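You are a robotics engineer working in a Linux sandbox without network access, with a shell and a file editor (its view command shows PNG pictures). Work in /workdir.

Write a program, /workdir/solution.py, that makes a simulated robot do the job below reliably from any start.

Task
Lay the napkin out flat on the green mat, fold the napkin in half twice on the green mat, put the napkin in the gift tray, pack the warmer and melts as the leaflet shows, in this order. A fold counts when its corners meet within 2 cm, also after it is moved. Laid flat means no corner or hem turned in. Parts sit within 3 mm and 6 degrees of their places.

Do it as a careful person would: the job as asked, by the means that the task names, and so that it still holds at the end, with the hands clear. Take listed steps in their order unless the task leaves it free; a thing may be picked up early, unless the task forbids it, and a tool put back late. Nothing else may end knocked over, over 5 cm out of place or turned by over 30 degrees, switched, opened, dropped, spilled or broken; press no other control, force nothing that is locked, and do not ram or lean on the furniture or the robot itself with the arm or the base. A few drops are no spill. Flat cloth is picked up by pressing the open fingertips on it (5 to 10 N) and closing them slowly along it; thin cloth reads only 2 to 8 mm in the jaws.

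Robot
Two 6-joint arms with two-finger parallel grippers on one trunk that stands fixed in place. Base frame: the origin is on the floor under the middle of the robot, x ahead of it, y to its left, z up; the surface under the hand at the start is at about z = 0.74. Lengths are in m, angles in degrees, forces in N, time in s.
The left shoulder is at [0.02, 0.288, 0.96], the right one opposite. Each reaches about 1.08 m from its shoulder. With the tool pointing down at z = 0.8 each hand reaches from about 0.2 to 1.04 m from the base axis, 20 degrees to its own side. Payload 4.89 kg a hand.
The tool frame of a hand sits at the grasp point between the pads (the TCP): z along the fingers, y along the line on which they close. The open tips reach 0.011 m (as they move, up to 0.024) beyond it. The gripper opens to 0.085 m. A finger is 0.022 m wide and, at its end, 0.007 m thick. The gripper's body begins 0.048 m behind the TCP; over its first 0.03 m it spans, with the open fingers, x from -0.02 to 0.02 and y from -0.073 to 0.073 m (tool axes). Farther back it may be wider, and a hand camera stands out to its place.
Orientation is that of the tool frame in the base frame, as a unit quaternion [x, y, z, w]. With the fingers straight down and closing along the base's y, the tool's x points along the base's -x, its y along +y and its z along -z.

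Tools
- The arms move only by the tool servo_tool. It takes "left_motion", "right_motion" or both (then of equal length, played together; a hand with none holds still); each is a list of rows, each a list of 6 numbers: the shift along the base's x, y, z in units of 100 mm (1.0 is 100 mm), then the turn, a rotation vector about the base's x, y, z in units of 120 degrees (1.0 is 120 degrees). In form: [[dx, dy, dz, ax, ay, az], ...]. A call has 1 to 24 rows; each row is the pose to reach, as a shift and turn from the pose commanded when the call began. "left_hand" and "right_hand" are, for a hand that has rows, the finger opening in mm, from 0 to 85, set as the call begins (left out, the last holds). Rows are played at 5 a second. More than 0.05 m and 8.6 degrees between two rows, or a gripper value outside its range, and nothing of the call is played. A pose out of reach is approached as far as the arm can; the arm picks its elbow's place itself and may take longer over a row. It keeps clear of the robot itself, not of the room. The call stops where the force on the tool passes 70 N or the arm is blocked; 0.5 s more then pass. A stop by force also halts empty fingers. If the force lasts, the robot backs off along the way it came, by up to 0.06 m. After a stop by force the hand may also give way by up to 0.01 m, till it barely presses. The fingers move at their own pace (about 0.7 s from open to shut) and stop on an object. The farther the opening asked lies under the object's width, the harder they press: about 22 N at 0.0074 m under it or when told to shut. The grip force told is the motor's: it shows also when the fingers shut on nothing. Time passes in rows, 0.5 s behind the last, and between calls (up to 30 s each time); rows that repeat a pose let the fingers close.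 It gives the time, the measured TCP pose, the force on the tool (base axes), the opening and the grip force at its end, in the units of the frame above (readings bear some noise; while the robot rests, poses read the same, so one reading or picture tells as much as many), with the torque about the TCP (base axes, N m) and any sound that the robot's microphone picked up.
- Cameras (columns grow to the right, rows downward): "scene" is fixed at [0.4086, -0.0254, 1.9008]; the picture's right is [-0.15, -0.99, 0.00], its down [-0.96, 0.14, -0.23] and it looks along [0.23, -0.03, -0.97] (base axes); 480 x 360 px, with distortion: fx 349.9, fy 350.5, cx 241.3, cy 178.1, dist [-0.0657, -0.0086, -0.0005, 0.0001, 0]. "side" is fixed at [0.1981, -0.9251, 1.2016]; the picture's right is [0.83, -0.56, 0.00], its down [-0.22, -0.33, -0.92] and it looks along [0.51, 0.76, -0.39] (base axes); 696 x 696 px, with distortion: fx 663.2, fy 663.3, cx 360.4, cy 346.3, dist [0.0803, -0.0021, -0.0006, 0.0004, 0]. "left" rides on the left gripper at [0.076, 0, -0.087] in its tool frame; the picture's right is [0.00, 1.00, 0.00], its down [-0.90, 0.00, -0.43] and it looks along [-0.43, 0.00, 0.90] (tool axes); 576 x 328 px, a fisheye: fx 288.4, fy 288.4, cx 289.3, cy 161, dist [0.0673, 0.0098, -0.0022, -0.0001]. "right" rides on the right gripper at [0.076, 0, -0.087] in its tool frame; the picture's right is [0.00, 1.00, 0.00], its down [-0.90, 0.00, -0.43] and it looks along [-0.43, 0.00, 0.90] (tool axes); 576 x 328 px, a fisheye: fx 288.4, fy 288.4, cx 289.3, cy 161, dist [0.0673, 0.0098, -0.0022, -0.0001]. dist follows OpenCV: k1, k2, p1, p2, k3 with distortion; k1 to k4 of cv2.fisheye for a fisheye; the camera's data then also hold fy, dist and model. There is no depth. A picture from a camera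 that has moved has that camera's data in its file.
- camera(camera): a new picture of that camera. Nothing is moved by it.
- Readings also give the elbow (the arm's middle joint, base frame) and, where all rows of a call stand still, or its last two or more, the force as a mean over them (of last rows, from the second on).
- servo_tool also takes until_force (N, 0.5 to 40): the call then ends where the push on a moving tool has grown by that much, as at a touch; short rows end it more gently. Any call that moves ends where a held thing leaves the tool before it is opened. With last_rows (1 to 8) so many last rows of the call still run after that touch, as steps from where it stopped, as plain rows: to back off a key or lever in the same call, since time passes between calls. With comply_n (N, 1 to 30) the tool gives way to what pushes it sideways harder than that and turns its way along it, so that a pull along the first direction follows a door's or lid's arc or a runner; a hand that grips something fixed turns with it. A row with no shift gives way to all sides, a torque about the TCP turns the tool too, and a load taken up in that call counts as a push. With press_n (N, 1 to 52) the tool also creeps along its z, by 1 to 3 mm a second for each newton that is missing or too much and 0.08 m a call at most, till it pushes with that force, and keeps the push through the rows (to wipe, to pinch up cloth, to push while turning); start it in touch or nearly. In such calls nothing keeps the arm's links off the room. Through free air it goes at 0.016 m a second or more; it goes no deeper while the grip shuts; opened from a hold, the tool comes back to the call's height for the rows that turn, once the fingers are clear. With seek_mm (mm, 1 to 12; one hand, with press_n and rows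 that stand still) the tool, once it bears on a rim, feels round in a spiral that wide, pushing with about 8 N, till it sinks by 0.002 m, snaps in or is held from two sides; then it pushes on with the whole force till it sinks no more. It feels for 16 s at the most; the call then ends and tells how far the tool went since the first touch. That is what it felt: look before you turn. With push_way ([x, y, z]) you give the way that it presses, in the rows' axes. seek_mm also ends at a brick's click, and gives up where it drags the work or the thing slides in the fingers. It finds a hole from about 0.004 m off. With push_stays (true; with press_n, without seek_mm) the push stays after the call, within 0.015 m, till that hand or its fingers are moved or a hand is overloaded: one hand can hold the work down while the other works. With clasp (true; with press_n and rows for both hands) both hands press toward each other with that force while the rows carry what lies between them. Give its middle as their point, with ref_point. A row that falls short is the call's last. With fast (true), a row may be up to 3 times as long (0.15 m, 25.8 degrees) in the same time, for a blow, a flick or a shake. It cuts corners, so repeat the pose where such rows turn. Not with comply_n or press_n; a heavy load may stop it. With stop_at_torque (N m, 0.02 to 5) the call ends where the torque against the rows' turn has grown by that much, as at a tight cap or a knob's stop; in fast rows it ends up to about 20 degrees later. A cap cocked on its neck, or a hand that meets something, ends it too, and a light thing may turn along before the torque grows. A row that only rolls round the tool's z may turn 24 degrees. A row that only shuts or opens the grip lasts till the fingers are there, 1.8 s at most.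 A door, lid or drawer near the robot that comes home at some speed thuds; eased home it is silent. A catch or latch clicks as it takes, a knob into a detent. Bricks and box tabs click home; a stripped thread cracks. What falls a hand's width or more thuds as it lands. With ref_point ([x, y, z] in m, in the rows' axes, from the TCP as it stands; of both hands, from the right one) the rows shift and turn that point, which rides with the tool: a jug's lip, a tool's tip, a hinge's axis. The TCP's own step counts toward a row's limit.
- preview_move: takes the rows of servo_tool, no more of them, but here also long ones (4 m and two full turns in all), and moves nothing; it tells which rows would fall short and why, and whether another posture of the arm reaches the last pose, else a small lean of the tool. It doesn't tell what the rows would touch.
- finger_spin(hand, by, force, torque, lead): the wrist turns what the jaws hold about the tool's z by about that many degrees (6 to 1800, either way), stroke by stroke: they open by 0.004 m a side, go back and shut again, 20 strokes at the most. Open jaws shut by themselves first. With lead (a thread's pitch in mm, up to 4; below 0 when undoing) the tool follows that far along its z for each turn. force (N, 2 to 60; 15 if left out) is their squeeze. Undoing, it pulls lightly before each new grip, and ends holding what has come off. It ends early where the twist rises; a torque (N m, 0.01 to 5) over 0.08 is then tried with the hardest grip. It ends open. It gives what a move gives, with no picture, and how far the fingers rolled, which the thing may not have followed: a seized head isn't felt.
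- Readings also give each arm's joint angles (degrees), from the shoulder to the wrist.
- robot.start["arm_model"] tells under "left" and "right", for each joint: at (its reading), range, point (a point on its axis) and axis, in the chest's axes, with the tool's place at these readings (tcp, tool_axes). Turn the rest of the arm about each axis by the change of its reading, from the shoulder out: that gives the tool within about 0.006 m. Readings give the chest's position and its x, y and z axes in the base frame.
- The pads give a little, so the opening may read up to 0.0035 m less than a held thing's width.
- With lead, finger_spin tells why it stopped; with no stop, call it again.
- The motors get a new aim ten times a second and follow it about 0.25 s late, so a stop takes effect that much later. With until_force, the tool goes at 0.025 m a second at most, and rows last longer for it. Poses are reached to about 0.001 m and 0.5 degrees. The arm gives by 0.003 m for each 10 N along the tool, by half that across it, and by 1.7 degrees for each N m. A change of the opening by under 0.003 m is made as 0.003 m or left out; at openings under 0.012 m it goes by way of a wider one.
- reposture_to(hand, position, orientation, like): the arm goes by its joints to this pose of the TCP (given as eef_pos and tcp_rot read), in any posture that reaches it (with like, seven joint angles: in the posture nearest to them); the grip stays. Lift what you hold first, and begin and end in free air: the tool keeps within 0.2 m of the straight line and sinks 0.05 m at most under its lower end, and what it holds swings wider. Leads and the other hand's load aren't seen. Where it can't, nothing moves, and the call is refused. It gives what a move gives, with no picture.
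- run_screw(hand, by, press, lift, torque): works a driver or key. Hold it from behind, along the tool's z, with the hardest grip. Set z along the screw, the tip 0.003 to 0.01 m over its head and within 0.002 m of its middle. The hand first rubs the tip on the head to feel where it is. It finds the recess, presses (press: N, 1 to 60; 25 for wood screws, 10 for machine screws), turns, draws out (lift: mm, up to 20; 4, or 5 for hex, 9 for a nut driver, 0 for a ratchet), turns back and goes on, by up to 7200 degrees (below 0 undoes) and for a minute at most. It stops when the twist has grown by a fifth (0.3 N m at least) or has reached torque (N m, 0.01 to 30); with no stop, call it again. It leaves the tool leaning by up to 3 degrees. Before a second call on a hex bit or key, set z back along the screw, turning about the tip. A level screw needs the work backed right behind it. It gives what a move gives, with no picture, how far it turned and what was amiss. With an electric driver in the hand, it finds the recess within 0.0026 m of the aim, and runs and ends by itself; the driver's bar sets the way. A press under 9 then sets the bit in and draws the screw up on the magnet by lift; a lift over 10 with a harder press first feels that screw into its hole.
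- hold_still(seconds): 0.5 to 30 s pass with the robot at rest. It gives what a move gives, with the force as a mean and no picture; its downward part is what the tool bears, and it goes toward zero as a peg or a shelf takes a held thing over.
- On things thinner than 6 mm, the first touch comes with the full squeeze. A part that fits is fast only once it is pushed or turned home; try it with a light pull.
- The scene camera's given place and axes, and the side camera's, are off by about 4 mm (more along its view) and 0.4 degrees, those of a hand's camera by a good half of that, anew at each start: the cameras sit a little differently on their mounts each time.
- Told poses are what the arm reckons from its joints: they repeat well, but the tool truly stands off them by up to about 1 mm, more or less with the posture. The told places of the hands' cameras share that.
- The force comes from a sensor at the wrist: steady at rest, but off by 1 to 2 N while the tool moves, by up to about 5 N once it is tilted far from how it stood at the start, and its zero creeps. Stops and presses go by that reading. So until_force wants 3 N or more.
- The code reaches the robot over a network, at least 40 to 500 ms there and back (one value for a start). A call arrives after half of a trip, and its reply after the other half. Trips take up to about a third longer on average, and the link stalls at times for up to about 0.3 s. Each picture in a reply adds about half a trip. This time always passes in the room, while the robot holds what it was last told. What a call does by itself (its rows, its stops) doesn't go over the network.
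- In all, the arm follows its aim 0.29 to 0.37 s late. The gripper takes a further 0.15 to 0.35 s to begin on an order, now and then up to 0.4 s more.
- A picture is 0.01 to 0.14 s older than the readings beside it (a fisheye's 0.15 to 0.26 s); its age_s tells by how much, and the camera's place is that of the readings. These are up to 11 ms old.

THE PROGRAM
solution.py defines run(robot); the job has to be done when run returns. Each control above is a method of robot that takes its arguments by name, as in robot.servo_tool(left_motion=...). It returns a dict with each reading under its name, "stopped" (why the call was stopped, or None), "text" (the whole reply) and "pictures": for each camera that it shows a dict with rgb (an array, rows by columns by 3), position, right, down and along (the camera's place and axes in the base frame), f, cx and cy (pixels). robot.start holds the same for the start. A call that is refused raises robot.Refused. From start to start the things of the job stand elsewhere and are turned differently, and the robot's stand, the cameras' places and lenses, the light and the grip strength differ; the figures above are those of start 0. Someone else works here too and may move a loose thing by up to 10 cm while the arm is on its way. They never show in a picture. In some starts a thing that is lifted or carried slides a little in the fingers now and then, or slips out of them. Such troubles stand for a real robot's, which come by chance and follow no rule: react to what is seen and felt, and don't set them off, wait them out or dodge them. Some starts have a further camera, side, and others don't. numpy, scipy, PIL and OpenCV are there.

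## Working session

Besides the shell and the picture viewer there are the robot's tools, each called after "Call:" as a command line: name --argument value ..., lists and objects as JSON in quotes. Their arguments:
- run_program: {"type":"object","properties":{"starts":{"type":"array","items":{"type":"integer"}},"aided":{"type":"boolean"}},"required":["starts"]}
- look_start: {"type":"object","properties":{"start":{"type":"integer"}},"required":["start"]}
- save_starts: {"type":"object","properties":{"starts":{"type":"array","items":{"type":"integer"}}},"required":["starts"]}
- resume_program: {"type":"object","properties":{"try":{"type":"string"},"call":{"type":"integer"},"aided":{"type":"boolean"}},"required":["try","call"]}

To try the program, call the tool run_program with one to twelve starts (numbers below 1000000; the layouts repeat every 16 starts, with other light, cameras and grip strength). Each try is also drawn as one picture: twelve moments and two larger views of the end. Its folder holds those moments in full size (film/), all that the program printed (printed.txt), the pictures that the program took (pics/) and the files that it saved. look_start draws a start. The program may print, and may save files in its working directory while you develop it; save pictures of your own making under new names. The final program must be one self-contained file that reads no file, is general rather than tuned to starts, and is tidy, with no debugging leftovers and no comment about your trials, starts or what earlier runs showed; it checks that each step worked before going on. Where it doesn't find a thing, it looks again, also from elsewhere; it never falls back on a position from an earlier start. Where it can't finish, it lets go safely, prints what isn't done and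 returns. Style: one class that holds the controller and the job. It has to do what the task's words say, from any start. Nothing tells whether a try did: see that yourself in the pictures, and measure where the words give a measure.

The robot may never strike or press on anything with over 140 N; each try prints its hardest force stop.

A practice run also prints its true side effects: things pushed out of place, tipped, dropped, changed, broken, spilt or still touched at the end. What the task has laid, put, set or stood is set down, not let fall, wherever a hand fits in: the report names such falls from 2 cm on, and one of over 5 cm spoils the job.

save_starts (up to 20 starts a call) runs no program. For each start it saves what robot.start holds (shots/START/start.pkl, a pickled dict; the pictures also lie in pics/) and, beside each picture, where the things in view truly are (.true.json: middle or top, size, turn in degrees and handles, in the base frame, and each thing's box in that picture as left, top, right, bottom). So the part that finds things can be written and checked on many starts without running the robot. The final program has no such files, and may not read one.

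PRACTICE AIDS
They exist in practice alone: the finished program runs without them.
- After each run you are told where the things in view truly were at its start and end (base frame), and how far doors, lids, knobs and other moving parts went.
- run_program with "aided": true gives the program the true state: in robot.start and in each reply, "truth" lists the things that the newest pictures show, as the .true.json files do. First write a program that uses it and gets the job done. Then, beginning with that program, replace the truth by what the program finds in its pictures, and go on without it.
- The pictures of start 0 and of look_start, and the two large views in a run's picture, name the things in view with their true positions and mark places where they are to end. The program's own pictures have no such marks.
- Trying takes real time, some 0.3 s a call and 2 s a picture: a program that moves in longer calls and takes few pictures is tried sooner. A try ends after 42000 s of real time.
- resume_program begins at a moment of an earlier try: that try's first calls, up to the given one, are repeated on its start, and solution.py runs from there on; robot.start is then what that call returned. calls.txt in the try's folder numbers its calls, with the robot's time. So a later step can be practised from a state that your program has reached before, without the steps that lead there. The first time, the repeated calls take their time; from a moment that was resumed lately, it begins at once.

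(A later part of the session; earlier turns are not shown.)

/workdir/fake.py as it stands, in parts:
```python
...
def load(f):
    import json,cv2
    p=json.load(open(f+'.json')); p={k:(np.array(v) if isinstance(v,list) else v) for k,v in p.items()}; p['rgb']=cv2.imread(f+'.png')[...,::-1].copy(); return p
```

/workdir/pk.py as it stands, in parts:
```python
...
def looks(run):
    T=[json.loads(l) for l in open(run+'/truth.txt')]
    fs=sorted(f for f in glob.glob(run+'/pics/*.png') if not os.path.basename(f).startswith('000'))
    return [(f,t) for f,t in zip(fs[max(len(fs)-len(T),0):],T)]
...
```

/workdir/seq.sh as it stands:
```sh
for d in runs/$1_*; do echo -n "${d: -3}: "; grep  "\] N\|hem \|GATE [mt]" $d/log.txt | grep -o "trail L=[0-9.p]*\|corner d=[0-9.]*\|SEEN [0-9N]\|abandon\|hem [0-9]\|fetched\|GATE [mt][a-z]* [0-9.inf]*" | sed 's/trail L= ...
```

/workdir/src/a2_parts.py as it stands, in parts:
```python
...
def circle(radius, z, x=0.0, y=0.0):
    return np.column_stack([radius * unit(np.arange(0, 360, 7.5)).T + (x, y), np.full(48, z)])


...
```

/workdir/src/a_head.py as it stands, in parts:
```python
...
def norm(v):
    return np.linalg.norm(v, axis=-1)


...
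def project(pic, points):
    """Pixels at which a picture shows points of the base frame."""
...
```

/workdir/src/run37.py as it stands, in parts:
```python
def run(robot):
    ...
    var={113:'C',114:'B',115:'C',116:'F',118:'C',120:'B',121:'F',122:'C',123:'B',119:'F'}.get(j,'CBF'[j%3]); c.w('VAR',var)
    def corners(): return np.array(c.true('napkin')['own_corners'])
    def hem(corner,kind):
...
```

Call:
run_program --starts '[113,114,115,116,118,119,120,121,122,123,103,105]' --aided true

```text
start 113: the program ran to its end; ended at 364 s after 177 calls; force stops 0; side effects: gift napkin is still touched; picture: runs/057_start113/film.png
truly, at the start (base frame, m): napkin middle [0.806, 0.08, 0.762], its own corners [[0.712, 0.128, 0.741], [0.775, 0.023, 0.741], [0.767, 0.044, 0.778], [0.95, 0.137, 0.741]], 23% lying open; green mat top [0.798, 0.148, 0.74], turned -90.0 degrees; gift tray top [0.685, -0.207, 0.758], turned -90.0 degrees; beeswax tealight middle [0.638, -0.377, 0.764], turned -90.0 degrees; melt warmer middle [0.819, -0.397, 0.781], turned -90.0 degrees; warmer dish middle [0.833, -0.477, 0.762], turned -19.0 degrees; pink wax melt middle [0.881, -0.359, 0.762], turned -55.0 degrees; green wax melt middle [0.729, -0.372, 0.762], turned -90.0 degrees; orange wax melt middle [0.659, -0.512, 0.762], turned -90.0 degrees; purple wax melt middle [0.691, -0.423, 0.762], turned -19.0 degrees; red wax melt middle [0.569, -0.381, 0.762], turned 104.0 degrees; gift tray middle [0.732, -0.207, 0.765], turned -90.0 degrees; gift board middle [0.736, -0.322, 0.746], turned -90.0 degrees
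truly, at the end (base frame, m): napkin middle [0.784, 0.141, 0.953], its own corners [[0.799, -0.014, 0.8], [0.746, 0.005, 1.089], [0.747, 0.302, 1.096], [0.774, 0.287, 0.811]], 13% lying open; green mat top [0.798, 0.148, 0.74], turned -90.0 degrees; gift tray top [0.685, -0.207, 0.758], turned -90.0 degrees; beeswax tealight middle [0.638, -0.377, 0.764], turned -90.0 degrees; melt warmer middle [0.819, -0.397, 0.781], turned -90.0 degrees; warmer dish middle [0.833, -0.477, 0.762], turned -19.0 degrees; pink wax melt middle [0.881, -0.359, 0.762], turned -55.0 degrees; green wax melt middle [0.729, -0.372, 0.762], turned -90.0 degrees; orange wax melt middle [0.659, -0.512, 0.762], turned -90.0 degrees; purple wax melt middle [0.691, -0.423, 0.762], turned -19.0 degrees; red wax melt middle [0.569, -0.381, 0.762], turned 104.0 degrees; gift tray middle [0.732, -0.207, 0.765], turned -90.0 degrees
cap

start 114: the program ran to its end; ended at 346 s after 216 calls; force stops 0; side effects: none; picture: runs/057_start114/film.png
truly, at the start (base frame, m): napkin middle [0.761, 0.14, 0.761], its own corners [[0.679, 0.17, 0.745], [0.72, 0.074, 0.741], [0.725, 0.111, 0.758], [0.794, 0.216, 0.764]], 20% lying open; green mat top [0.748, 0.148, 0.74], turned -90.0 degrees; gift tray top [0.635, -0.207, 0.758], turned -90.0 degrees; beeswax tealight middle [0.589, -0.36, 0.764], turned 40.0 degrees; melt warmer middle [0.769, -0.397, 0.781], turned -90.0 degrees; warmer dish middle [0.769, -0.497, 0.762], turned -90.0 degrees; pink wax melt middle [0.615, -0.508, 0.762], turned -89.0 degrees; green wax melt middle [0.832, -0.412, 0.762], turned 6.0 degrees; orange wax melt middle [0.605, -0.455, 0.762], turned 112.0 degrees; purple wax melt middle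 [0.646, -0.381, 0.762], turned -4.0 degrees; red wax melt middle [0.568, -0.589, 0.755], turned -4.0 degrees; gift board middle [0.686, -0.322, 0.746], turned -90.0 degrees; gift tray middle [0.682, -0.207, 0.765], turned -90.0 degrees
truly, at the end (base frame, m): napkin middle [0.634, -0.22, 0.764], its own corners [[0.564, -0.141, 0.759], [0.56, -0.142, 0.759], [0.554, -0.138, 0.765], [0.558, -0.139, 0.765]], 22% lying open; green mat top [0.748, 0.148, 0.74], turned -90.0 degrees; gift tray top [0.634, -0.207, 0.758], turned -90.0 degrees; beeswax tealight middle [0.589, -0.36, 0.764], turned 40.0 degrees; melt warmer middle [0.769, -0.397, 0.781], turned -90.0 degrees; warmer dish middle [0.769, -0.497, 0.762], turned -90.0 degrees; pink wax melt middle [0.615, -0.508, 0.762], turned -89.0 degrees; green wax melt middle [0.832, -0.412, 0.762], turned 6.0 degrees; orange wax melt middle [0.605, -0.455, 0.762], turned 112.0 degrees; purple wax melt middle [0.646, -0.381, 0.762], turned -4.0 degrees; red wax melt middle [0.568, -0.589, 0.755], turned -4.0 degrees; gift tray middle [0.682, -0.207, 0.765], turned -90.0 degrees; gift board middle [0.686, -0.322, 0.746], turned -90.0 degrees
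cap

start 115: the program ran to its end; ended at 364 s after 174 calls; force stops 0; side effects: gift napkin is still touched; picture: runs/057_start115/film.png
truly, at the start (base frame, m): napkin middle [0.622, 0.118, 0.765], its own corners [[0.561, 0.192, 0.753], [0.587, 0.094, 0.741], [0.559, 0.118, 0.771], [0.707, 0.107, 0.779]], 17% lying open; green mat top [0.648, 0.098, 0.74], turned -90.0 degrees; gift tray top [0.535, -0.257, 0.758], turned -90.0 degrees; beeswax tealight middle [0.502, -0.446, 0.764], turned -140.0 degrees; melt warmer middle [0.709, -0.466, 0.781], turned 17.0 degrees; warmer dish middle [0.624, -0.527, 0.762], turned -170.0 degrees; pink wax melt middle [0.557, -0.549, 0.762], turned -90.0 degrees; green wax melt middle [0.639, -0.448, 0.762], turned -47.0 degrees; orange wax melt middle [0.536, -0.502, 0.762], turned 97.0 degrees; purple wax melt middle [0.575, -0.406, 0.762], turned 141.0 degrees; red wax melt middle [0.449, -0.53, 0.762], turned -136.0 degrees; gift tray middle [0.582, -0.257, 0.765], turned -90.0 degrees; gift board middle [0.586, -0.372, 0.746], turned -90.0 degrees; gift leaflet middle [0.937, -0.356, 0.873], turned -78.0 degrees
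truly, at the end (base frame, m): napkin middle [0.274, -0.006, 0.76], its own corners [[0.316, 0.021, 0.963], [0.305, 0.045, 0.699], [0.304, 0.03, 0.551], [0.293, 0.036, 0.69]], 7% lying open; green mat top [0.648, 0.098, 0.74], turned -90.0 degrees; gift tray top [0.535, -0.257, 0.758], turned -90.0 degrees; beeswax tealight middle [0.502, -0.446, 0.764], turned -140.0 degrees; melt warmer middle [0.709, -0.466, 0.781], turned 17.0 degrees; warmer dish middle [0.624, -0.527, 0.762], turned -170.0 degrees; pink wax melt middle [0.557, -0.549, 0.762], turned -90.0 degrees; green wax melt middle [0.639, -0.448, 0.762], turned -47.0 degrees; orange wax melt middle [0.536, -0.502, 0.762], turned 97.0 degrees; purple wax melt middle [0.575, -0.406, 0.762], turned 141.0 degrees; red wax melt middle [0.449, -0.53, 0.762], turned -136.0 degrees; gift board middle [0.586, -0.372, 0.746], turned -90.0 degrees; gift tray middle [0.582, -0.257, 0.765], turned -90.0 degrees
cap

start 116: the program ran to its end; ended at 387 s after 226 calls; force stops 0; side effects: gift napkin is still touched; picture: runs/057_start116/film.png
truly, at the start (base frame, m): napkin middle [0.788, 0.305, 0.762], its own corners [[0.717, 0.354, 0.748], [0.738, 0.261, 0.741], [0.724, 0.298, 0.748], [0.841, 0.342, 0.781]], 18% lying open; green mat top [0.748, 0.298, 0.74], turned -90.0 degrees; gift tray top [0.635, -0.057, 0.758], turned -90.0 degrees; beeswax tealight middle [0.588, -0.227, 0.764], turned -90.0 degrees; melt warmer middle [0.811, -0.226, 0.781], turned -159.0 degrees; warmer dish middle [0.769, -0.347, 0.762], turned -90.0 degrees; pink wax melt middle [0.679, -0.362, 0.762], turned -90.0 degrees; green wax melt middle [0.737, -0.232, 0.762], turned 13.0 degrees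; orange wax melt middle [0.651, -0.298, 0.762], turned 160.0 degrees; purple wax melt middle [0.702, -0.305, 0.762], turned -172.0 degrees; red wax melt middle [0.532, -0.409, 0.762], turned 41.0 degrees; gift board middle [0.686, -0.172, 0.746], turned -90.0 degrees; gift tray middle [0.682, -0.057, 0.765], turned -90.0 degrees
truly, at the end (base frame, m): napkin middle [0.836, 0.35, 0.749], its own corners [[0.87, 0.421, 0.741], [0.896, 0.403, 0.742], [0.672, 0.28, 0.746], [0.659, 0.318, 0.741]], 34% lying open; green mat top [0.748, 0.298, 0.74], turned -90.0 degrees; gift tray top [0.635, -0.057, 0.758], turned -90.0 degrees; beeswax tealight middle [0.588, -0.227, 0.764], turned -90.0 degrees; melt warmer middle [0.811, -0.226, 0.781], turned -159.0 degrees; warmer dish middle [0.769, -0.347, 0.762], turned -90.0 degrees; pink wax melt middle [0.679, -0.362, 0.762], turned -90.0 degrees; green wax melt middle [0.737, -0.232, 0.762], turned 13.0 degrees; orange wax melt middle [0.651, -0.298, 0.762], turned 160.0 degrees; purple wax melt middle [0.702, -0.305, 0.762], turned -172.0 degrees; red wax melt middle [0.532, -0.409, 0.762], turned 41.0 degrees; gift board middle [0.686, -0.172, 0.746], turned -90.0 degrees; gift tray middle [0.682, -0.057, 0.765], turned -90.0 degrees
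cap

start 118: the program ran to its end; ended at 406 s after 258 calls; force stops 0; side effects: none; picture: runs/057_start118/film.png
truly, at the start (base frame, m): napkin middle [0.755, 0.252, 0.764], its own corners [[0.656, 0.276, 0.741], [0.73, 0.193, 0.741], [0.729, 0.228, 0.793], [0.885, 0.302, 0.742]], 22% lying open; green mat top [0.748, 0.298, 0.74], turned -90.0 degrees; gift tray top [0.635, -0.057, 0.758], turned -90.0 degrees; beeswax tealight middle [0.588, -0.227, 0.764], turned -90.0 degrees; melt warmer middle [0.787, -0.236, 0.781], turned 34.0 degrees; warmer dish middle [0.8, -0.36, 0.762], turned -44.0 degrees; pink wax melt middle [0.679, -0.362, 0.762], turned -90.0 degrees; green wax melt middle [0.679, -0.222, 0.762], turned -90.0 degrees; orange wax melt middle [0.605, -0.279, 0.762], turned 71.0 degrees; purple wax melt middle [0.679, -0.292, 0.762], turned -90.0 degrees; red wax melt middle [0.654, -0.439, 0.755], turned 4.0 degrees; gift tray middle [0.682, -0.057, 0.765], turned -90.0 degrees; gift board middle [0.686, -0.172, 0.746], turned -90.0 degrees
truly, at the end (base frame, m): napkin middle [0.629, -0.056, 0.762], its own corners [[0.557, 0.033, 0.763], [0.559, 0.035, 0.763], [0.56, 0.026, 0.768], [0.561, 0.028, 0.765]], 24% lying open; green mat top [0.748, 0.298, 0.74], turned -90.0 degrees; gift tray top [0.635, -0.057, 0.758], turned -90.0 degrees; beeswax tealight middle [0.589, -0.227, 0.764], turned -90.0 degrees; melt warmer middle [0.787, -0.236, 0.781], turned 34.0 degrees; warmer dish middle [0.8, -0.36, 0.762], turned -44.0 degrees; pink wax melt middle [0.679, -0.362, 0.762], turned -90.0 degrees; green wax melt middle [0.679, -0.222, 0.762], turned -90.0 degrees; orange wax melt middle [0.605, -0.279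, 0.762], turned 71.0 degrees; purple wax melt middle [0.679, -0.292, 0.762], turned -90.0 degrees; red wax melt middle [0.654, -0.439, 0.755], turned 4.0 degrees; gift tray middle [0.682, -0.057, 0.765], turned -90.0 degrees; gift board middle [0.686, -0.172, 0.746], turned -90.0 degrees
cap

start 119: the program ran to its end; ended at 144 s after 70 calls; force stops 0; side effects: gift napkin on the floor; picture: runs/057_start119/film.png
truly, at the start (base frame, m): napkin middle [0.651, 0.195, 0.762], its own corners [[0.554, 0.209, 0.753], [0.63, 0.126, 0.741], [0.599, 0.166, 0.77], [0.681, 0.287, 0.742]], 19% lying open; green mat top [0.698, 0.148, 0.74], turned -90.0 degrees; gift tray top [0.585, -0.207, 0.758], turned -90.0 degrees; beeswax tealight middle [0.539, -0.363, 0.764], turned -86.0 degrees; melt warmer middle [0.755, -0.407, 0.781], turned -123.0 degrees; warmer dish middle [0.719, -0.497, 0.762], turned -90.0 degrees; pink wax melt middle [0.655, -0.426, 0.762], turned -83.0 degrees; green wax melt middle [0.598, -0.374, 0.762], turned 23.0 degrees; orange wax melt middle [0.559, -0.512, 0.762], turned -90.0 degrees; purple wax melt middle [0.592, -0.44, 0.762], turned -55.0 degrees; red wax melt middle [0.482, -0.431, 0.762], turned 47.0 degrees; gift tray middle [0.632, -0.207, 0.765], turned -90.0 degrees; gift board middle [0.636, -0.322, 0.746], turned -90.0 degrees
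truly, at the end (base frame, m): napkin middle [0.338, 0.021, 0.012], its own corners [[0.299, 0.082, 0.001], [0.348, 0.045, 0.001], [0.356, 0.075, 0.01], [0.488, 0.051, 0.001]], 25% lying open; green mat top [0.698, 0.148, 0.74], turned -90.0 degrees; gift tray top [0.585, -0.207, 0.758], turned -90.0 degrees; beeswax tealight middle [0.539, -0.363, 0.764], turned -86.0 degrees; melt warmer middle [0.755, -0.407, 0.781], turned -123.0 degrees; warmer dish middle [0.719, -0.497, 0.762], turned -90.0 degrees; pink wax melt middle [0.655, -0.426, 0.762], turned -83.0 degrees; green wax melt middle [0.598, -0.374, 0.762], turned 23.0 degrees; orange wax melt middle [0.559, -0.512, 0.762], turned -90.0 degrees; purple wax melt middle [0.592, -0.44, 0.762], turned -55.0 degrees; red wax melt middle [0.482, -0.431, 0.762], turned 47.0 degrees; gift tray middle [0.632, -0.207, 0.765], turned -90.0 degrees; gift board middle [0.636, -0.322, 0.746], turned -90.0 degrees; gift leaflet middle [0.928, -0.345, 0.873], turned -91.0 degrees

start 120: the program ran to its end; ended at 351 s after 222 calls; force stops 0; side effects: none; picture: runs/057_start120/film.png
truly, at the start (base frame, m): napkin middle [0.666, 0.095, 0.764], its own corners [[0.575, 0.089, 0.742], [0.624, -0.002, 0.741], [0.619, 0.026, 0.744], [0.714, 0.221, 0.754]], 21% lying open; green mat top [0.648, 0.148, 0.74], turned -90.0 degrees; gift tray top [0.535, -0.207, 0.758], turned -90.0 degrees; beeswax tealight middle [0.489, -0.377, 0.764], turned -90.0 degrees; melt warmer middle [0.691, -0.377, 0.781], turned -73.0 degrees; warmer dish middle [0.72, -0.478, 0.762], turned 21.0 degrees; pink wax melt middle [0.574, -0.464, 0.762], turned 95.0 degrees; green wax melt middle [0.602, -0.396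, 0.762], turned -163.0 degrees; orange wax melt middle [0.509, -0.512, 0.762], turned -90.0 degrees; purple wax melt middle [0.521, -0.449, 0.762], turned 180.0 degrees; red wax melt middle [0.423, -0.405, 0.762], turned 90.0 degrees; gift board middle [0.586, -0.322, 0.746], turned -90.0 degrees; gift tray middle [0.582, -0.207, 0.765], turned -90.0 degrees; gift leaflet middle [0.929, -0.261, 0.873], turned -107.0 degrees; blue t-shirt middle [0.777, -0.697, 0.775], its own corners (two of the hem, then the upper outer ends) [[0.697, -0.692, 0.742], [0.772, -0.674, 0.741], [0.794, -0.795, 0.741], [0.716, -0.624, 0.743]], the middle of its top edge [0.869, -0.749, 0.742], 17% lying open
truly, at the end (base frame, m): napkin middle [0.538, -0.201, 0.763], its own corners [[0.463, -0.118, 0.773], [0.479, -0.109, 0.762], [0.465, -0.124, 0.76], [0.466, -0.114, 0.769]], 24% lying open; green mat top [0.648, 0.148, 0.74], turned -90.0 degrees; gift tray top [0.535, -0.207, 0.758], turned -90.0 degrees; beeswax tealight middle [0.489, -0.377, 0.764], turned -90.0 degrees; melt warmer middle [0.691, -0.377, 0.781], turned -73.0 degrees; warmer dish middle [0.72, -0.478, 0.762], turned 21.0 degrees; pink wax melt middle [0.574, -0.464, 0.762], turned 95.0 degrees; green wax melt middle [0.602, -0.396, 0.762], turned -163.0 degrees; orange wax melt middle [0.509, -0.512, 0.762], turned -90.0 degrees; purple wax melt middle [0.521, -0.449, 0.762], turned 180.0 degrees; red wax melt middle [0.423, -0.405, 0.762], turned 90.0 degrees; gift tray middle [0.582, -0.207, 0.765], turned -90.0 degrees; gift board middle [0.586, -0.322, 0.746], turned -90.0 degrees
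cap

start 121: the program ran to its end; ended at 372 s after 214 calls; force stops 0; side effects: gift napkin is still touched; picture: runs/057_start121/film.png
truly, at the start (base frame, m): napkin middle [0.748, 0.209, 0.764], its own corners [[0.652, 0.206, 0.741], [0.734, 0.134, 0.741], [0.696, 0.156, 0.769], [0.799, 0.336, 0.741]], 19% lying open; green mat top [0.798, 0.248, 0.74], turned -90.0 degrees; gift tray top [0.685, -0.107, 0.758], turned -90.0 degrees; beeswax tealight middle [0.638, -0.277, 0.764], turned -90.0 degrees; melt warmer middle [0.846, -0.275, 0.781], turned -178.0 degrees; warmer dish middle [0.794, -0.404, 0.762], turned 107.0 degrees; pink wax melt middle [0.723, -0.251, 0.762], turned 107.0 degrees; green wax melt middle [0.884, -0.372, 0.762], turned 4.0 degrees; orange wax melt middle [0.764, -0.299, 0.762], turned -89.0 degrees; purple wax melt middle [0.678, -0.355, 0.762], turned -94.0 degrees; red wax melt middle [0.589, -0.447, 0.762], turned 141.0 degrees; gift board middle [0.736, -0.222, 0.746], turned -90.0 degrees; gift tray middle [0.732, -0.107, 0.765], turned -90.0 degrees
truly, at the end (base frame, m): napkin middle [0.767, 0.269, 0.743], its own corners [[0.928, 0.433, 0.747], [0.608, 0.423, 0.749], [0.604, 0.114, 0.753], [0.909, 0.127, 0.766]], 89% lying open; green mat top [0.798, 0.248, 0.74], turned -90.0 degrees; gift tray top [0.685, -0.106, 0.758], turned -90.0 degrees; beeswax tealight middle [0.639, -0.277, 0.764], turned -90.0 degrees; melt warmer middle [0.846, -0.275, 0.781], turned -178.0 degrees; warmer dish middle [0.794, -0.404, 0.762], turned 107.0 degrees; pink wax melt middle [0.723, -0.251, 0.762], turned 107.0 degrees; green wax melt middle [0.884, -0.372, 0.762], turned 4.0 degrees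; orange wax melt middle [0.764, -0.299, 0.762], turned -89.0 degrees; purple wax melt middle [0.678, -0.355, 0.762], turned -94.0 degrees; red wax melt middle [0.589, -0.447, 0.762], turned 141.0 degrees; gift tray middle [0.733, -0.107, 0.765], turned -90.0 degrees; gift board middle [0.736, -0.222, 0.746], turned -90.0 degrees
cap

start 122: the program ran to its end; ended at 392 s after 193 calls; force stops 0; side effects: gift napkin is still touched; picture: runs/057_start122/film.png
truly, at the start (base frame, m): napkin middle [0.718, 0.178, 0.764], its own corners [[0.618, 0.175, 0.749], [0.705, 0.099, 0.741], [0.67, 0.14, 0.78], [0.78, 0.305, 0.749]], 20% lying open; green mat top [0.748, 0.148, 0.74], turned -90.0 degrees; gift tray top [0.635, -0.207, 0.758], turned -90.0 degrees; beeswax tealight middle [0.623, -0.403, 0.764], turned -13.0 degrees; melt warmer middle [0.813, -0.376, 0.781], turned -101.0 degrees; warmer dish middle [0.769, -0.497, 0.762], turned -90.0 degrees; pink wax melt middle [0.693, -0.463, 0.762], turned 22.0 degrees; green wax melt middle [0.709, -0.41, 0.762], turned 2.0 degrees; orange wax melt middle [0.609, -0.512, 0.762], turned -90.0 degrees; purple wax melt middle [0.838, -0.478, 0.762], turned 45.0 degrees; red wax melt middle [0.539, -0.519, 0.762], turned 88.0 degrees; gift board middle [0.686, -0.322, 0.746], turned -90.0 degrees; gift tray middle [0.682, -0.207, 0.765], turned -90.0 degrees
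truly, at the end (base frame, m): napkin middle [0.773, 0.19, 0.745], its own corners [[0.605, 0.074, 0.749], [0.741, 0.157, 0.741], [1.004, 0.282, 0.771], [0.711, 0.153, 0.74]], 34% lying open; green mat top [0.748, 0.148, 0.74], turned -90.0 degrees; gift tray top [0.635, -0.207, 0.758], turned -90.0 degrees; beeswax tealight middle [0.623, -0.403, 0.764], turned -13.0 degrees; melt warmer middle [0.813, -0.376, 0.781], turned -101.0 degrees; warmer dish middle [0.769, -0.497, 0.762], turned -90.0 degrees; pink wax melt middle [0.693, -0.463, 0.762], turned 22.0 degrees; green wax melt middle [0.709, -0.41, 0.762], turned 2.0 degrees; orange wax melt middle [0.609, -0.512, 0.762], turned -90.0 degrees; purple wax melt middle [0.838, -0.478, 0.762], turned 45.0 degrees; red wax melt middle [0.539, -0.519, 0.762], turned 88.0 degrees; gift tray middle [0.682, -0.207, 0.765], turned -90.0 degrees; gift board middle [0.686, -0.322, 0.746], turned -90.0 degrees
cap

start 123: the program ran to its end; ended at 375 s after 233 calls; force stops 0; side effects: none; picture: runs/057_start123/film.png
truly, at the start (base frame, m): napkin middle [0.716, 0.134, 0.76], its own corners [[0.609, 0.141, 0.744], [0.667, 0.072, 0.741], [0.692, 0.065, 0.757], [0.815, 0.228, 0.757]], 25% lying open; green mat top [0.748, 0.148, 0.74], turned -90.0 degrees; gift tray top [0.635, -0.207, 0.758], turned -90.0 degrees; beeswax tealight middle [0.635, -0.355, 0.764], turned -84.0 degrees; melt warmer middle [0.769, -0.397, 0.781], turned -90.0 degrees; warmer dish middle [0.75, -0.494, 0.762], turned 36.0 degrees; pink wax melt middle [0.679, -0.512, 0.762], turned -90.0 degrees; green wax melt middle [0.834, -0.436, 0.762], turned -124.0 degrees; orange wax melt middle [0.598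, -0.448, 0.762], turned -60.0 degrees; purple wax melt middle [0.676, -0.42, 0.762], turned 25.0 degrees; red wax melt middle [0.53, -0.396, 0.762], turned -110.0 degrees; gift tray middle [0.682, -0.207, 0.765], turned -90.0 degrees; gift board middle [0.686, -0.322, 0.746], turned -90.0 degrees
truly, at the end (base frame, m): napkin middle [0.638, -0.219, 0.763], its own corners [[0.564, -0.142, 0.759], [0.568, -0.127, 0.767], [0.567, -0.127, 0.771], [0.569, -0.14, 0.759]], 24% lying open; green mat top [0.748, 0.148, 0.74], turned -90.0 degrees; gift tray top [0.635, -0.207, 0.758], turned -90.0 degrees; beeswax tealight middle [0.635, -0.355, 0.764], turned -84.0 degrees; melt warmer middle [0.769, -0.397, 0.781], turned -90.0 degrees; warmer dish middle [0.75, -0.494, 0.762], turned 36.0 degrees; pink wax melt middle [0.679, -0.512, 0.762], turned -90.0 degrees; green wax melt middle [0.834, -0.436, 0.762], turned -124.0 degrees; orange wax melt middle [0.598, -0.448, 0.762], turned -60.0 degrees; purple wax melt middle [0.676, -0.42, 0.762], turned 25.0 degrees; red wax melt middle [0.53, -0.396, 0.762], turned -110.0 degrees; gift tray middle [0.682, -0.207, 0.765], turned -90.0 degrees; gift board middle [0.686, -0.322, 0.746], turned -90.0 degrees
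cap

start 103: the program ran to its end; ended at 398 s after 245 calls; force stops 0; side effects: none; picture: runs/057_start103/film.png
truly, at the start (base frame, m): napkin middle [0.651, 0.195, 0.762], its own corners [[0.554, 0.209, 0.753], [0.63, 0.126, 0.741], [0.599, 0.166, 0.77], [0.681, 0.287, 0.742]], 19% lying open; green mat top [0.698, 0.148, 0.74], turned -90.0 degrees; gift tray top [0.585, -0.207, 0.758], turned -90.0 degrees; beeswax tealight middle [0.539, -0.363, 0.764], turned -86.0 degrees; melt warmer middle [0.755, -0.407, 0.781], turned -123.0 degrees; warmer dish middle [0.719, -0.497, 0.762], turned -90.0 degrees; pink wax melt middle [0.655, -0.426, 0.762], turned -83.0 degrees; green wax melt middle [0.598, -0.374, 0.762], turned 23.0 degrees; orange wax melt middle [0.559, -0.512, 0.762], turned -90.0 degrees; purple wax melt middle [0.592, -0.44, 0.762], turned -55.0 degrees; red wax melt middle [0.482, -0.431, 0.762], turned 47.0 degrees; gift board middle [0.636, -0.322, 0.746], turned -90.0 degrees; gift tray middle [0.632, -0.207, 0.765], turned -90.0 degrees; gift leaflet middle [0.928, -0.345, 0.873], turned -91.0 degrees; blue t-shirt middle [0.827, -0.697, 0.775], its own corners (two of the hem, then the upper outer ends) [[0.746, -0.692, 0.742], [0.822, -0.674, 0.741], [0.843, -0.795, 0.741], [0.766, -0.624, 0.743]], the middle of its top edge [0.919, -0.75, 0.742], 17% lying open
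truly, at the end (base frame, m): napkin middle [0.575, -0.213, 0.763], its own corners [[0.486, -0.148, 0.758], [0.483, -0.151, 0.759], [0.489, -0.145, 0.767], [0.488, -0.148, 0.773]], 24% lying open; green mat top [0.698, 0.148, 0.74], turned -90.0 degrees; gift tray top [0.585, -0.207, 0.758], turned -90.0 degrees; beeswax tealight middle [0.539, -0.363, 0.764], turned -86.0 degrees; melt warmer middle [0.755, -0.407, 0.781], turned -123.0 degrees; warmer dish middle [0.718, -0.497, 0.762], turned -90.0 degrees; pink wax melt middle [0.655, -0.426, 0.762], turned -83.0 degrees; green wax melt middle [0.598, -0.374, 0.762], turned 23.0 degrees; orange wax melt middle [0.558, -0.512, 0.762], turned -90.0 degrees; purple wax melt middle [0.592, -0.44, 0.762], turned -55.0 degrees; red wax melt middle [0.482, -0.431, 0.762], turned 47.0 degrees; gift tray middle [0.632, -0.207, 0.765], turned -90.0 degrees; gift board middle [0.636, -0.322, 0.746], turned -90.0 degrees; gift leaflet middle [0.928, -0.345, 0.873], turned -91.0 degrees
cap

start 105: the program ran to its end; ended at 382 s after 210 calls; force stops 0; side effects: gift napkin is still touched; picture: runs/057_start105/film.png
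truly, at the start (base frame, m): napkin middle [0.748, 0.209, 0.764], its own corners [[0.652, 0.206, 0.741], [0.734, 0.134, 0.741], [0.696, 0.156, 0.769], [0.799, 0.336, 0.741]], 19% lying open; green mat top [0.798, 0.248, 0.74], turned -90.0 degrees; gift tray top [0.685, -0.107, 0.758], turned -90.0 degrees; beeswax tealight middle [0.638, -0.277, 0.764], turned -90.0 degrees; melt warmer middle [0.846, -0.275, 0.781], turned -178.0 degrees; warmer dish middle [0.794, -0.404, 0.762], turned 107.0 degrees; pink wax melt middle [0.723, -0.251, 0.762], turned 107.0 degrees; green wax melt middle [0.884, -0.372, 0.762], turned 4.0 degrees; orange wax melt middle [0.764, -0.299, 0.762], turned -89.0 degrees; purple wax melt middle [0.678, -0.355, 0.762], turned -94.0 degrees; red wax melt middle [0.589, -0.447, 0.762], turned 141.0 degrees; gift board middle [0.736, -0.222, 0.746], turned -90.0 degrees; gift tray middle [0.732, -0.107, 0.765], turned -90.0 degrees
truly, at the end (base frame, m): napkin middle [0.848, 0.252, 0.744], its own corners [[0.904, 0.487, 0.77], [0.684, 0.272, 0.746], [0.828, 0.097, 0.746], [0.737, 0.218, 0.747]], 49% lying open; green mat top [0.798, 0.248, 0.74], turned -90.0 degrees; gift tray top [0.685, -0.107, 0.758], turned -90.0 degrees; beeswax tealight middle [0.638, -0.277, 0.764], turned -90.0 degrees; melt warmer middle [0.846, -0.275, 0.781], turned -178.0 degrees; warmer dish middle [0.794, -0.404, 0.762], turned 107.0 degrees; pink wax melt middle [0.723, -0.251, 0.762], turned 107.0 degrees; green wax melt middle [0.884, -0.372, 0.762], turned 4.0 degrees; orange wax melt middle [0.764, -0.299, 0.762], turned -89.0 degrees; purple wax melt middle [0.678, -0.355, 0.762], turned -94.0 degrees; red wax melt middle [0.589, -0.447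, 0.762], turned 141.0 degrees; green lid middle [0.933, 0.308, 0.437], turned -90.0 degrees; gift tray middle [0.732, -0.107, 0.765], turned -90.0 degrees; purple lid middle [0.933, 0.223, 0.437], turned -90.0 degrees; pink lid middle [0.933, 0.138, 0.437], turned -90.0 degrees; wick pin middle [0.979, 0.891, 0.825], turned -90.0 degrees
cap
```

```bash
cd /workdir; cat > z3.py <<'P'
import sys,re,ast,glob,numpy as np
from itertools import combinations as cb
keys=tuple(sys.argv[2].split(','))
for d in sorted(glob.glob(f'runs/{sys.argv[1]}_*')):
    order=None
    for l in open(d+'/log.txt'):
        m=re.match(r'\[\d+s c([\d.]+)\] N(\d+) (.*?) ?(area [\d.]+)? ?TRUE open (\S+) top (\S+) (\[\[.*\]\])',l)
        if not m: continue
        t=m.group(3); C=np.array(ast.literal_eval(m.group(7)),float)
        if t.startswith('SEEN 0'):
            i=np.argsort(C[:,0]); n=i[:2][np.argsort(C[i[:2],1])]; fa=i[2:][np.argsort(C[i[2:],1])]; order=[fa[0],fa[1],n[1],n[0]]
        if order is None or not t.startswith(keys): continue
        C=C[order]; z0=18*(C[0,1]<-200); f=lambda v,z:'%3d,%3d,%2d'%(v[0],v[1],z-z0)
        far=np.ptp(C[:,0])>250
        print(d[-3:],f'N{m.group(2):3}',t[:26].ljust(26),'L1 %4d,%4d,%2d |'%(*C[0,:2],C[0,2]-z0),' |'.join(f(C[k]-C[0],C[k,2]) for k in ((1,) if far else (1,2,3))),'' if far else ' D%.0f'%max(np.linalg.norm(a-b) for a,b in cb(C,2)))
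P
python3 z3.py 057 hem,fix; bash seq.sh 057
```

```text
103 N43  hem before                 L1 -214,-296, 0 |  -3, -3, 1 |  3,  3, 9 |  2,  0,15  D15
103 N44  hem noroom                 L1 -214,-296, 0 |  -3, -3, 1 |  3,  3, 9 |  2,  0,15  D15
103 N47  hem after B                L1 -214,-296, 0 |  -3, -3, 1 |  3,  3, 9 |  2,  0,15  D15
103 N49  hem before                 L1 -214,-296, 0 |  -3, -3, 1 |  3,  3, 9 |  2,  0,15  D15
103 N50  hem noroom                 L1 -214,-296, 0 |  -3, -3, 1 |  3,  3, 9 |  2,  0,15  D15
103 N53  hem after C                L1 -214,-296, 0 |  -3, -3, 1 |  3,  3, 9 |  2,  0,15  D15
114 N37  hem before                 L1 -184,-289, 1 |  -4, -1, 1 |-10,  3, 7 | -6,  2, 7  D12
116 N16  fix before                 L1  138,  20, 3 |  -5,  2,13 
116 N17  fix pinched True 0.0033    L1  134,  23, 3 |  -8, -4,16 
116 N18  fix after                  L1  150,  34, 1 |  -2,  0,12 
118 N45  hem before                 L1 -191,-263, 4 |  -2, -1, 5 |  2, -7, 8 |  2, -9,12  D12
118 N46  hem C shut 0.0             L1 -192,-263, 2 |  -1, -3, 2 |  3, -6, 3 |  3, -7, 4  D8
118 N47  hem C peeled 0.0           L1 -191,-263, 5 |  -2, -2, 5 |  2, -7, 7 |  1, -9,10  D10
118 N48  hem C back                 L1 -192,-263, 1 |  -1, -2, 2 |  3, -7, 3 |  2, -8, 4  D9
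120 N41  hem before                 L1 -171,-255, 4 | -14,-15, 2 |-13, -5,11 |-16, -9,15  D21
120 N42  hem noroom                 L1 -171,-255, 4 | -14,-15, 2 |-13, -5,11 |-16, -9,15  D21
120 N45  hem after B                L1 -171,-255, 4 | -14,-15, 2 |-13, -5,11 |-16, -9,15  D21
120 N47  hem before                 L1 -171,-255, 4 | -14,-15, 2 |-13, -5,11 |-16, -9,15  D21
120 N48  hem noroom                 L1 -171,-255, 4 | -14,-15, 2 |-13, -5,11 |-16, -9,15  D21
120 N51  hem after C                L1 -171,-255, 4 | -14,-15, 2 |-13, -5,11 |-16, -9,15  D21
121 N14  fix before                 L1  147,  15, 1 |  -8,  1,14 
121 N15  fix pinched True 0.0024    L1  153,  14, 0 |  -9,  5, 2 
121 N16  fix after                  L1  162,  29, 1 |  -8,  2,10 
123 N37  hem before                 L1 -182,-290, 1 |  -4, -1, 1 | -1, 10,13 |  0,  8,22  D23
123 N38  hem B pressed              L1 -182,-290, 0 |  -4, -1, 1 | -1, 14, 0 |  1, 15, 1  D17
123 N39  hem B shut 0.0             L1 -182,-290, 0 |  -4, -2, 1 |  0, 10, 6 |  0,  7,12  D15
123 N40  hem B open                 L1 -181,-290, 0 |  -5, -4, 1 | -1, 12, 2 | -1, 12, 3  D17
123 N43  hem after B                L1 -181,-290, 1 |  -5, -2, 1 | -1, 12, 9 | -2, 13,13  D19
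123 N45  hem before                 L1 -181,-290, 1 |  -5, -2, 1 | -1, 12, 9 | -2, 13,13  D19
123 N46  hem C shut 0.0             L1 -181,-290, 0 |  -5, -2, 1 | -1, 14, 1 | -1, 15, 1  D17
123 N47  hem C peeled 0.0           L1 -181,-290, 1 |  -5, -2, 1 | -1, 13, 9 | -2, 13,13  D19
123 N48  hem C back                 L1 -181,-290, 1 |  -5, -2, 1 | -1, 14, 3 | -1, 15, 4  D18
123 N51  hem after C                L1 -181,-290, 1 |  -5, -2, 1 | -1, 13, 9 | -2, 13,13  D19
103: SN .417 D.278 SN h1 S0 S1 S2 [1425s c397.8
105: SN .391 .409 D.296 S0 h1 SN h1 SN h0 SN h0 SN .442 D.290 [1563s c381.8
113: SN .342 .426 D.288 SN h1 S0 SN .397p .441 D.298 [1577s c364.1
114: SN .407 D.282 SN h1 S0 S1 S2 [1443s c345.8
115: SN .301 .406 D.285 S0 SN .401p .443 X SN .327 [1575s c364.2
116: SN .312 .408 D.296 SN h1 S0 S1 S1 SN X SN [1569s c386.8
118: SN .325 .428 D.258 SN h1 S0 S1 S2 [1563s c406.1
119: SN .394 X [314s c142.9
120: SN .414 D.301 S0 S1 S2 [1157s c350.8
121: SN .328 .440 D.309 S0 S1 S1 SN .385p .411 D.297 [1574s c372.3
122: SN .394 .416 D.298 SN h1 SN h3 SN h2 SN h3 SN .440 [1567s c391.4
123: SN .375 .402 D.299 S0 S1 S2 [1382s c374.9
```

```bash
cd /workdir; python3 z2.py 057 brushed | cut -c1-170; grep -hE "stagger|even" runs/057_start{114,118,123}/log.txt | sed 's/TRUE.*top [0-9.]*//;s/extent[^]]*]//' | cut -c1-140; sed -n '/trail L/,$p' runs/057_start119/log.txt | cut -c1-250 | head -24
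```

```text
103 B N11  L2  -6,  3, 2 (z1 1) near  -4,  3, 2 w 3.5/4.0 |brus  -1, -3,11 ; -7, -2,16 |brus  -1, -3,10 ; -7, -2,15
114 B N11  L2   0,  7, 6 (z1 3) near   1,  3, 1 w 4.0/2.8 |brus  11,  6, 5 ;-43,  5,20 |brus  10,  7, 8 ;-20,  2,32
116 F N19  L2  -2,  0,12 (z1 1) near   0,  4,12 w 10.0/3.3 |brus   3, -6, 4 ;-15,-12,23 |brus   3, -5, 4 ;-11, -9,19
118 C N13  L2   5,  5, 5 (z1 5) near   7,  1, 4 w 10.3/1.9 |brus   0,  2,11 ; -3, -5,12 |brus  -1,  3,10 ; -3, -4,12
120 B N9   L2   3,  6, 1 (z1 1) near   1,  6, 1 w 4.0/2.9 |brus   8,  2, 9 ; -1, -3,13 |brus   8,  2,10 ; -1, -3,13
121 F N17  L2  -8,  2,10 (z1 1) near  -6,  5, 7 w 7.2/5.6 |brus  19, -8,12 ;-32,-12,19 |brus  20, -7,10 ;-16, -6,27
123 B N11  L2  -2, 14, 7 (z1 1) near   6,  1, 6 w 6.4/2.3 |brus   2,  4,19 ; -2, -6,29 |brus  17,  6, 4 ; 31, -2, 8
[1126s c282.3] N23 stagger [0. 5.] flap 0    [[169, 41, 1], [169, 48, 2], [179, 48, 8], [179, 43, 9]]
[1437s c340.9] N33 stagger [2.5 5.5] flap 0    [[-184, -289, 19], [-188, -290, 19], [-194, -286, 25], [-190, -287, 25]]
[1440s c343.6] N34 stagger [0.5 5. ] flap 0    [[-184, -289, 19], [-188, -290, 19], [-194, -286, 25], [-190, -287, 25]]
[1440s c343.6] N35 even 9 h9 shift [-2.  0.]   [[-184, -289, 19], [-188, -290, 19], [-194, -286, 25], [-190, -287, 25]]
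[1443s c345.8] N36 stagger [0.5 5. ] flap 0    [[-184, -289, 19], [-188, -290, 19], [-194, -286, 25], [-190, -287, 25]]
[1163s c301.8] N25 stagger [7. 0.] flap 0    [[156, 23, 4], [151, 19, 3], [148, 15, 12], [150, 22, 10]]
[1441s c357.4] N35 stagger [31.5  0. ] flap 0    [[-194, -265, 23], [-191, -264, 22], [-199, -294, 26], [-192, -278, 28]]
[1444s c360.0] N36 stagger [30.5  0. ] flap 0    [[-194, -265, 23], [-191, -264, 22], [-199, -294, 26], [-192, -278, 28]]
[1444s c360.0] N37 even 29 h3 shift [ 0. 16.]   [[-194, -265, 23], [-191, -264, 22], [-199, -294, 26], [-192, -278, 28]]
[1479s c371.3] N38 stagger [20.5  0. ] flap 2    [[-194, -265, 23], [-191, -263, 22], [-194, -281, 29], [-192, -277, 27]]
[1483s c374.6] N39 stagger [17.5  1. ] flap 0    [[-194, -265, 23], [-191, -263, 22], [-194, -281, 29], [-192, -277, 27]]
[1483s c374.6] N40 even 17 h8 shift [ 0. 14.]   [[-194, -265, 23], [-191, -263, 22], [-194, -281, 29], [-192, -277, 27]]
[1518s c385.5] N41 stagger [12.  0.] flap 0    [[-193, -264, 23], [-191, -263, 22], [-189, -272, 30], [-189, -270, 26]]
[1521s c389.0] N42 stagger [10.  0.] flap 0    [[-193, -264, 23], [-191, -263, 22], [-189, -272, 30], [-189, -270, 26]]
[1521s c389.0] N43 even 11 h7 shift [0. 6.]   [[-193, -264, 23], [-191, -263, 22], [-189, -272, 30], [-189, -270, 26]]
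[1524s c391.3] N44 stagger [10.  0.] flap 0    [[-193, -264, 23], [-191, -263, 22], [-189, -272, 30], [-189, -270, 26]]
[966s c263.5] N23 stagger [ 0.5 11.5] flap 0    [[145, 64, 3], [165, 61, 4], [179, 53, 8], [148, 55, 1]]
[1234s c322.3] N33 stagger [4. 6.] flap 0    [[-186, -291, 19], [-183, -280, 31], [-182, -282, 40], [-182, -290, 19]]
[1237s c325.4] N34 stagger [2.5 6. ] flap 0    [[-186, -291, 19], [-183, -280, 31], [-182, -282, 40], [-182, -290, 19]]
[1237s c325.4] N35 even 14 h13 shift [-3. -0.]   [[-186, -291, 19], [-183, -280, 31], [-182, -282, 40], [-182, -290, 19]]
[1240s c327.8] N36 stagger [3.  5.5] flap 0    [[-186, -291, 19], [-183, -280, 31], [-182, -282, 40], [-182, -290, 19]]
[1315s c345.5] N41 stagger [1.  4.5] flap 0    [[-186, -292, 19], [-182, -278, 27], [-183, -277, 31], [-181, -290, 19]]
[1318s c348.9] N42 stagger [0.5 4. ] flap 0    [[-186, -292, 19], [-182, -278, 27], [-183, -277, 31], [-181, -290, 19]]
[1321s c351.4] N44 stagger [0. 4.] flap 0    [[-186, -292, 19], [-182, -278, 27], [-183, -277, 31], [-181, -290, 19]]
[1379s c371.4] N49 stagger [1.  4.5] flap 0    [[-186, -292, 19], [-182, -277, 27], [-183, -277, 31], [-181, -290, 19]]
[1382s c374.9] N50 stagger [0.  3.5] flap 0    [[-186, -292, 19], [-182, -277, 27], [-183, -277, 31], [-181, -290, 19]]
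[221s c89.0] N3 trail L=0.394 area 0.0509 TRUE open 0.42 top 0.78 [[-41, 14, 10], [-154, 27, 1], [126, -18, 1], [251, 133, 1]]
[229s c91.2]    servo_tool {'left_motion': 1, 'left_hand': 36.0}  |l [0.9283, 0.2662, 0.7781][-159.0, 0.0, -0.0] F[-0.7, -0.3, -0.3] w0.0365 g0.1
[231s c92.5]    servo_tool {'left_motion': 2}  |l [0.9287, 0.2659, 0.8495][-159.0, 0.0, -0.0] F[-0.2, -0.6, -0.9] w0.0365 g0.1
[233s c96.0]    servo_tool {'right_motion': 8}  |r [0.527, -0.2932, 1.0008][0.0, 0.0, 0.0] F[-1.3, 0.0, 0.1] w0.0851 g0.2
[233s c96.0] N4 tip area 0.0509 TRUE open 0.42 top 0.78 [[-41, 14, 10], [-154, 27, 1], [126, -18, 1], [251, 133, 1]]
[238s c101.3]    servo_tool {'left_motion': 22, 'left_hand': 38.0}  |l [0.5727, 0.1751, 0.8381][6.0, 0.0, -0.0] F[-0.2, -0.5, -0.2] w0.0365 g0.1
[239s c101.3]    look left 14
[241s c103.7]    servo_tool {'left_motion': 4}  |l [0.5693, 0.1763, 0.7679][6.0, 0.0, 0.0] F[0.3, -0.8, 0.1] w0.0365 g0.0
[246s c105.3]    servo_tool {'press_n': 6, 'left_motion': 3}  |l [0.5698, 0.1761, 0.764][6.0, 0.0, 0.0] F[-1.2, -0.1, 5.7] w0.0365 g0.2
[255s c107.6]    servo_tool {'press_n': 6, 'left_motion': 1, 'left_hand': 0.0}  |l [0.5704, 0.1761, 0.7651][6.0, -0.0, 0.0] F[-0.5, -1.2, 4.6] w0.0013 g28.8
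[269s c111.0]    servo_tool {'left_motion': 12}  |l [0.5967, 0.1061, 1.2304][6.0, -0.0, -0.0] F[-0.5, -0.8, -0.9] w0.0013 g28.8
[282s c114.8]    servo_tool {'left_motion': 14}  |l [0.4376, 0.0675, 1.2326][-101.0, 0.0, -0.0] F[0.2, -0.6, -0.6] w0.0003 g28.9
[288s c116.7]    servo_tool {'left_motion': 14} STOP stopped in row 6 (left hand): the held thing left the tool; the commanded pose is now the measured one |l [0.3721, 0.0519, 1.2336][-144.0, 0.0, -0.0] F[-0.1, -0.6, -0.9] w0.0 g23.1
[288s c116.7]       TEXT stopped in row 6 (left hand): the held thing left the tool; the commanded pose is now the measured one
[290s c116.7]    look left 15
[292s c116.7]    look right 16
[292s c116.7] N5 abandon  TRUE open 0.25 top 0.043 [[-399, -64, -739], [-350, -101, -739], [-342, -71, -730], [-210, -95, -739]]
[294s c120.0]    servo_tool {'left_motion': 1, 'left_hand': 36.0, 'right_motion': 1, 'right_hand': 36.0}  |l [0.3722, 0.0518, 1.2334][-144.0, 0.0, -0.0] F[0.0, -0.4, -0.9] w0.0358 g0.0 |r [0.527, -0.2931, 1.0008][0.0, 0.0, 0.0] F[-0.2, 0.9, 0.7] w0.0
[294s c121.2]    servo_tool {'left_motion': 1, 'right_motion': 1}  |l [0.3722, 0.0518, 1.2334][-144.0, 0.0, -0.0] F[-0.8, -0.4, -0.3] w0.0358 g0.0 |r [0.527, -0.2931, 1.0008][0.0, 0.0, 0.0] F[0.0, 0.9, 0.9] w0.0365 g0.1
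[298s c126.1]    servo_tool {'left_motion': 20, 'left_hand': 85.0, 'right_motion': 20, 'right_hand': 85.0}  |l [0.5878, 0.1666, 1.1699][-0.0, -0.0, 0.0] F[-0.8, -0.6, -0.3] w0.0851 g0.0 |r [0.5285, -0.2943, 1.0002][-0.0, -0.0, 0.0] F[0.2, 0.5, 1.1] w
[299s c126.1]    look left 17
[302s c129.3]    servo_tool {'left_motion': 8}  |l [0.5782, 0.4163, 1.0001][-0.0, 0.0, -0.0] F[-0.4, -1.1, -0.1] w0.0851 g0.2
[303s c131.1]    servo_tool {'right_motion': 4}  |r [0.5375, -0.3939, 1.0995][0.0, -0.0, 0.0] F[-0.9, 0.5, 0.0] w0.0851 g0.0
[304s c132.2]    servo_tool {'right_motion': 1}  |r [0.5378, -0.3936, 1.0996][0.0, 0.0, 0.0] F[-0.8, 0.4, 0.2] w0.0851 g0.0
```

```bash
cd /workdir; cat > cz.py <<'P'
import sys,re,json,cv2,numpy as np,pk,solution as S
# cz.py OUT cols halfpx run:picno ... : crops of raw pictures round the true open corner, true corners marked
out,cols,h=sys.argv[1],int(sys.argv[2]),int(sys.argv[3]); ims=[]
for spec in sys.argv[4:]:
    d,n=spec.split(':'); f,t=pk.looks('runs/'+d)[int(n)-1]; p=pk.load(f)
    C=np.array([x for x in t['truth'] if x['name']=='napkin'][0]['own_corners']); uv=S.project(p,C); c=uv.mean(0); k=400/(2*h)
    im=cv2.warpAffine(p['rgb'][...,::-1].copy(),np.array([[k,0,200-k*c[0]],[0,k,200-k*c[1]]]),(400,400),flags=cv2.INTER_CUBIC)
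    for q in uv: cv2.circle(im,tuple(((q-c)*k+200).astype(int).tolist()),2,(255,255,0),-1)
    cv2.putText(im,spec[4:],(2,14),0,0.5,(0,255,255),1); ims.append(im)
while len(ims)%cols: ims.append(ims[0]*0)
cv2.imwrite(out,np.vstack([np.hstack(ims[i:i+cols]) for i in range(0,len(ims),cols)]))
P
grep -E "look|N3[5-9]|N4[0-9]" runs/057_start123/log.txt | tail -32 | cut -c1-45 | tr '\n' ' '
```

```text
[1217s c303.1]    look right 59 [1231s c319.4]    look right 60 [1234s c322.3]    look right 61 [1237s c325.4]    look right 62 [1237s c325.4] N35 even 14 h13 shift [-3. -0. [1240s c327.8]    look right 63 [1240s c327.8] N36 stagger [3.  5.5] flap 0 e [1240s c327.8] N37 hem before  TRUE open 0.23 [1263s c335.2]    look right 64 [1263s c335.2] N38 hem B pressed  TRUE open 0 [1284s c337.1]    look right 65 [1284s c337.1] N39 hem B shut 0.0  TRUE open  [1301s c339.1]    look right 66 [1301s c339.1] N40 hem B open  TRUE open 0.24 [1315s c345.5]    look right 67 [1315s c345.5] N41 stagger [1.  4.5] flap 0 e [1318s c348.9]    look right 68 [1318s c348.9] N42 stagger [0.5 4. ] flap 0 e [1318s c348.9] N43 hem after B  TRUE open 0.2 [1321s c351.4]    look right 69 [1321s c351.4] N44 stagger [0. 4.] flap 0 ext [1321s c351.4] N45 hem before  TRUE open 0.24 [1341s c358.2]    look right 70 [1341s c358.2] N46 hem C shut 0.0  TRUE open  [1351s c360.8]    look right 71 [1352s c360.8]    look side 72 [1352s c360.8] N47 hem C peeled 0.0  TRUE ope [1359s c363.3]    look right 73 [1359s c363.3] N48 hem C back  TRUE open 0.24 [1379s c371.4]    look right 74 [1379s c371.4] N49 stagger [1.  4.5] flap 0 e [1382s c374.9]    look right 75 
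```

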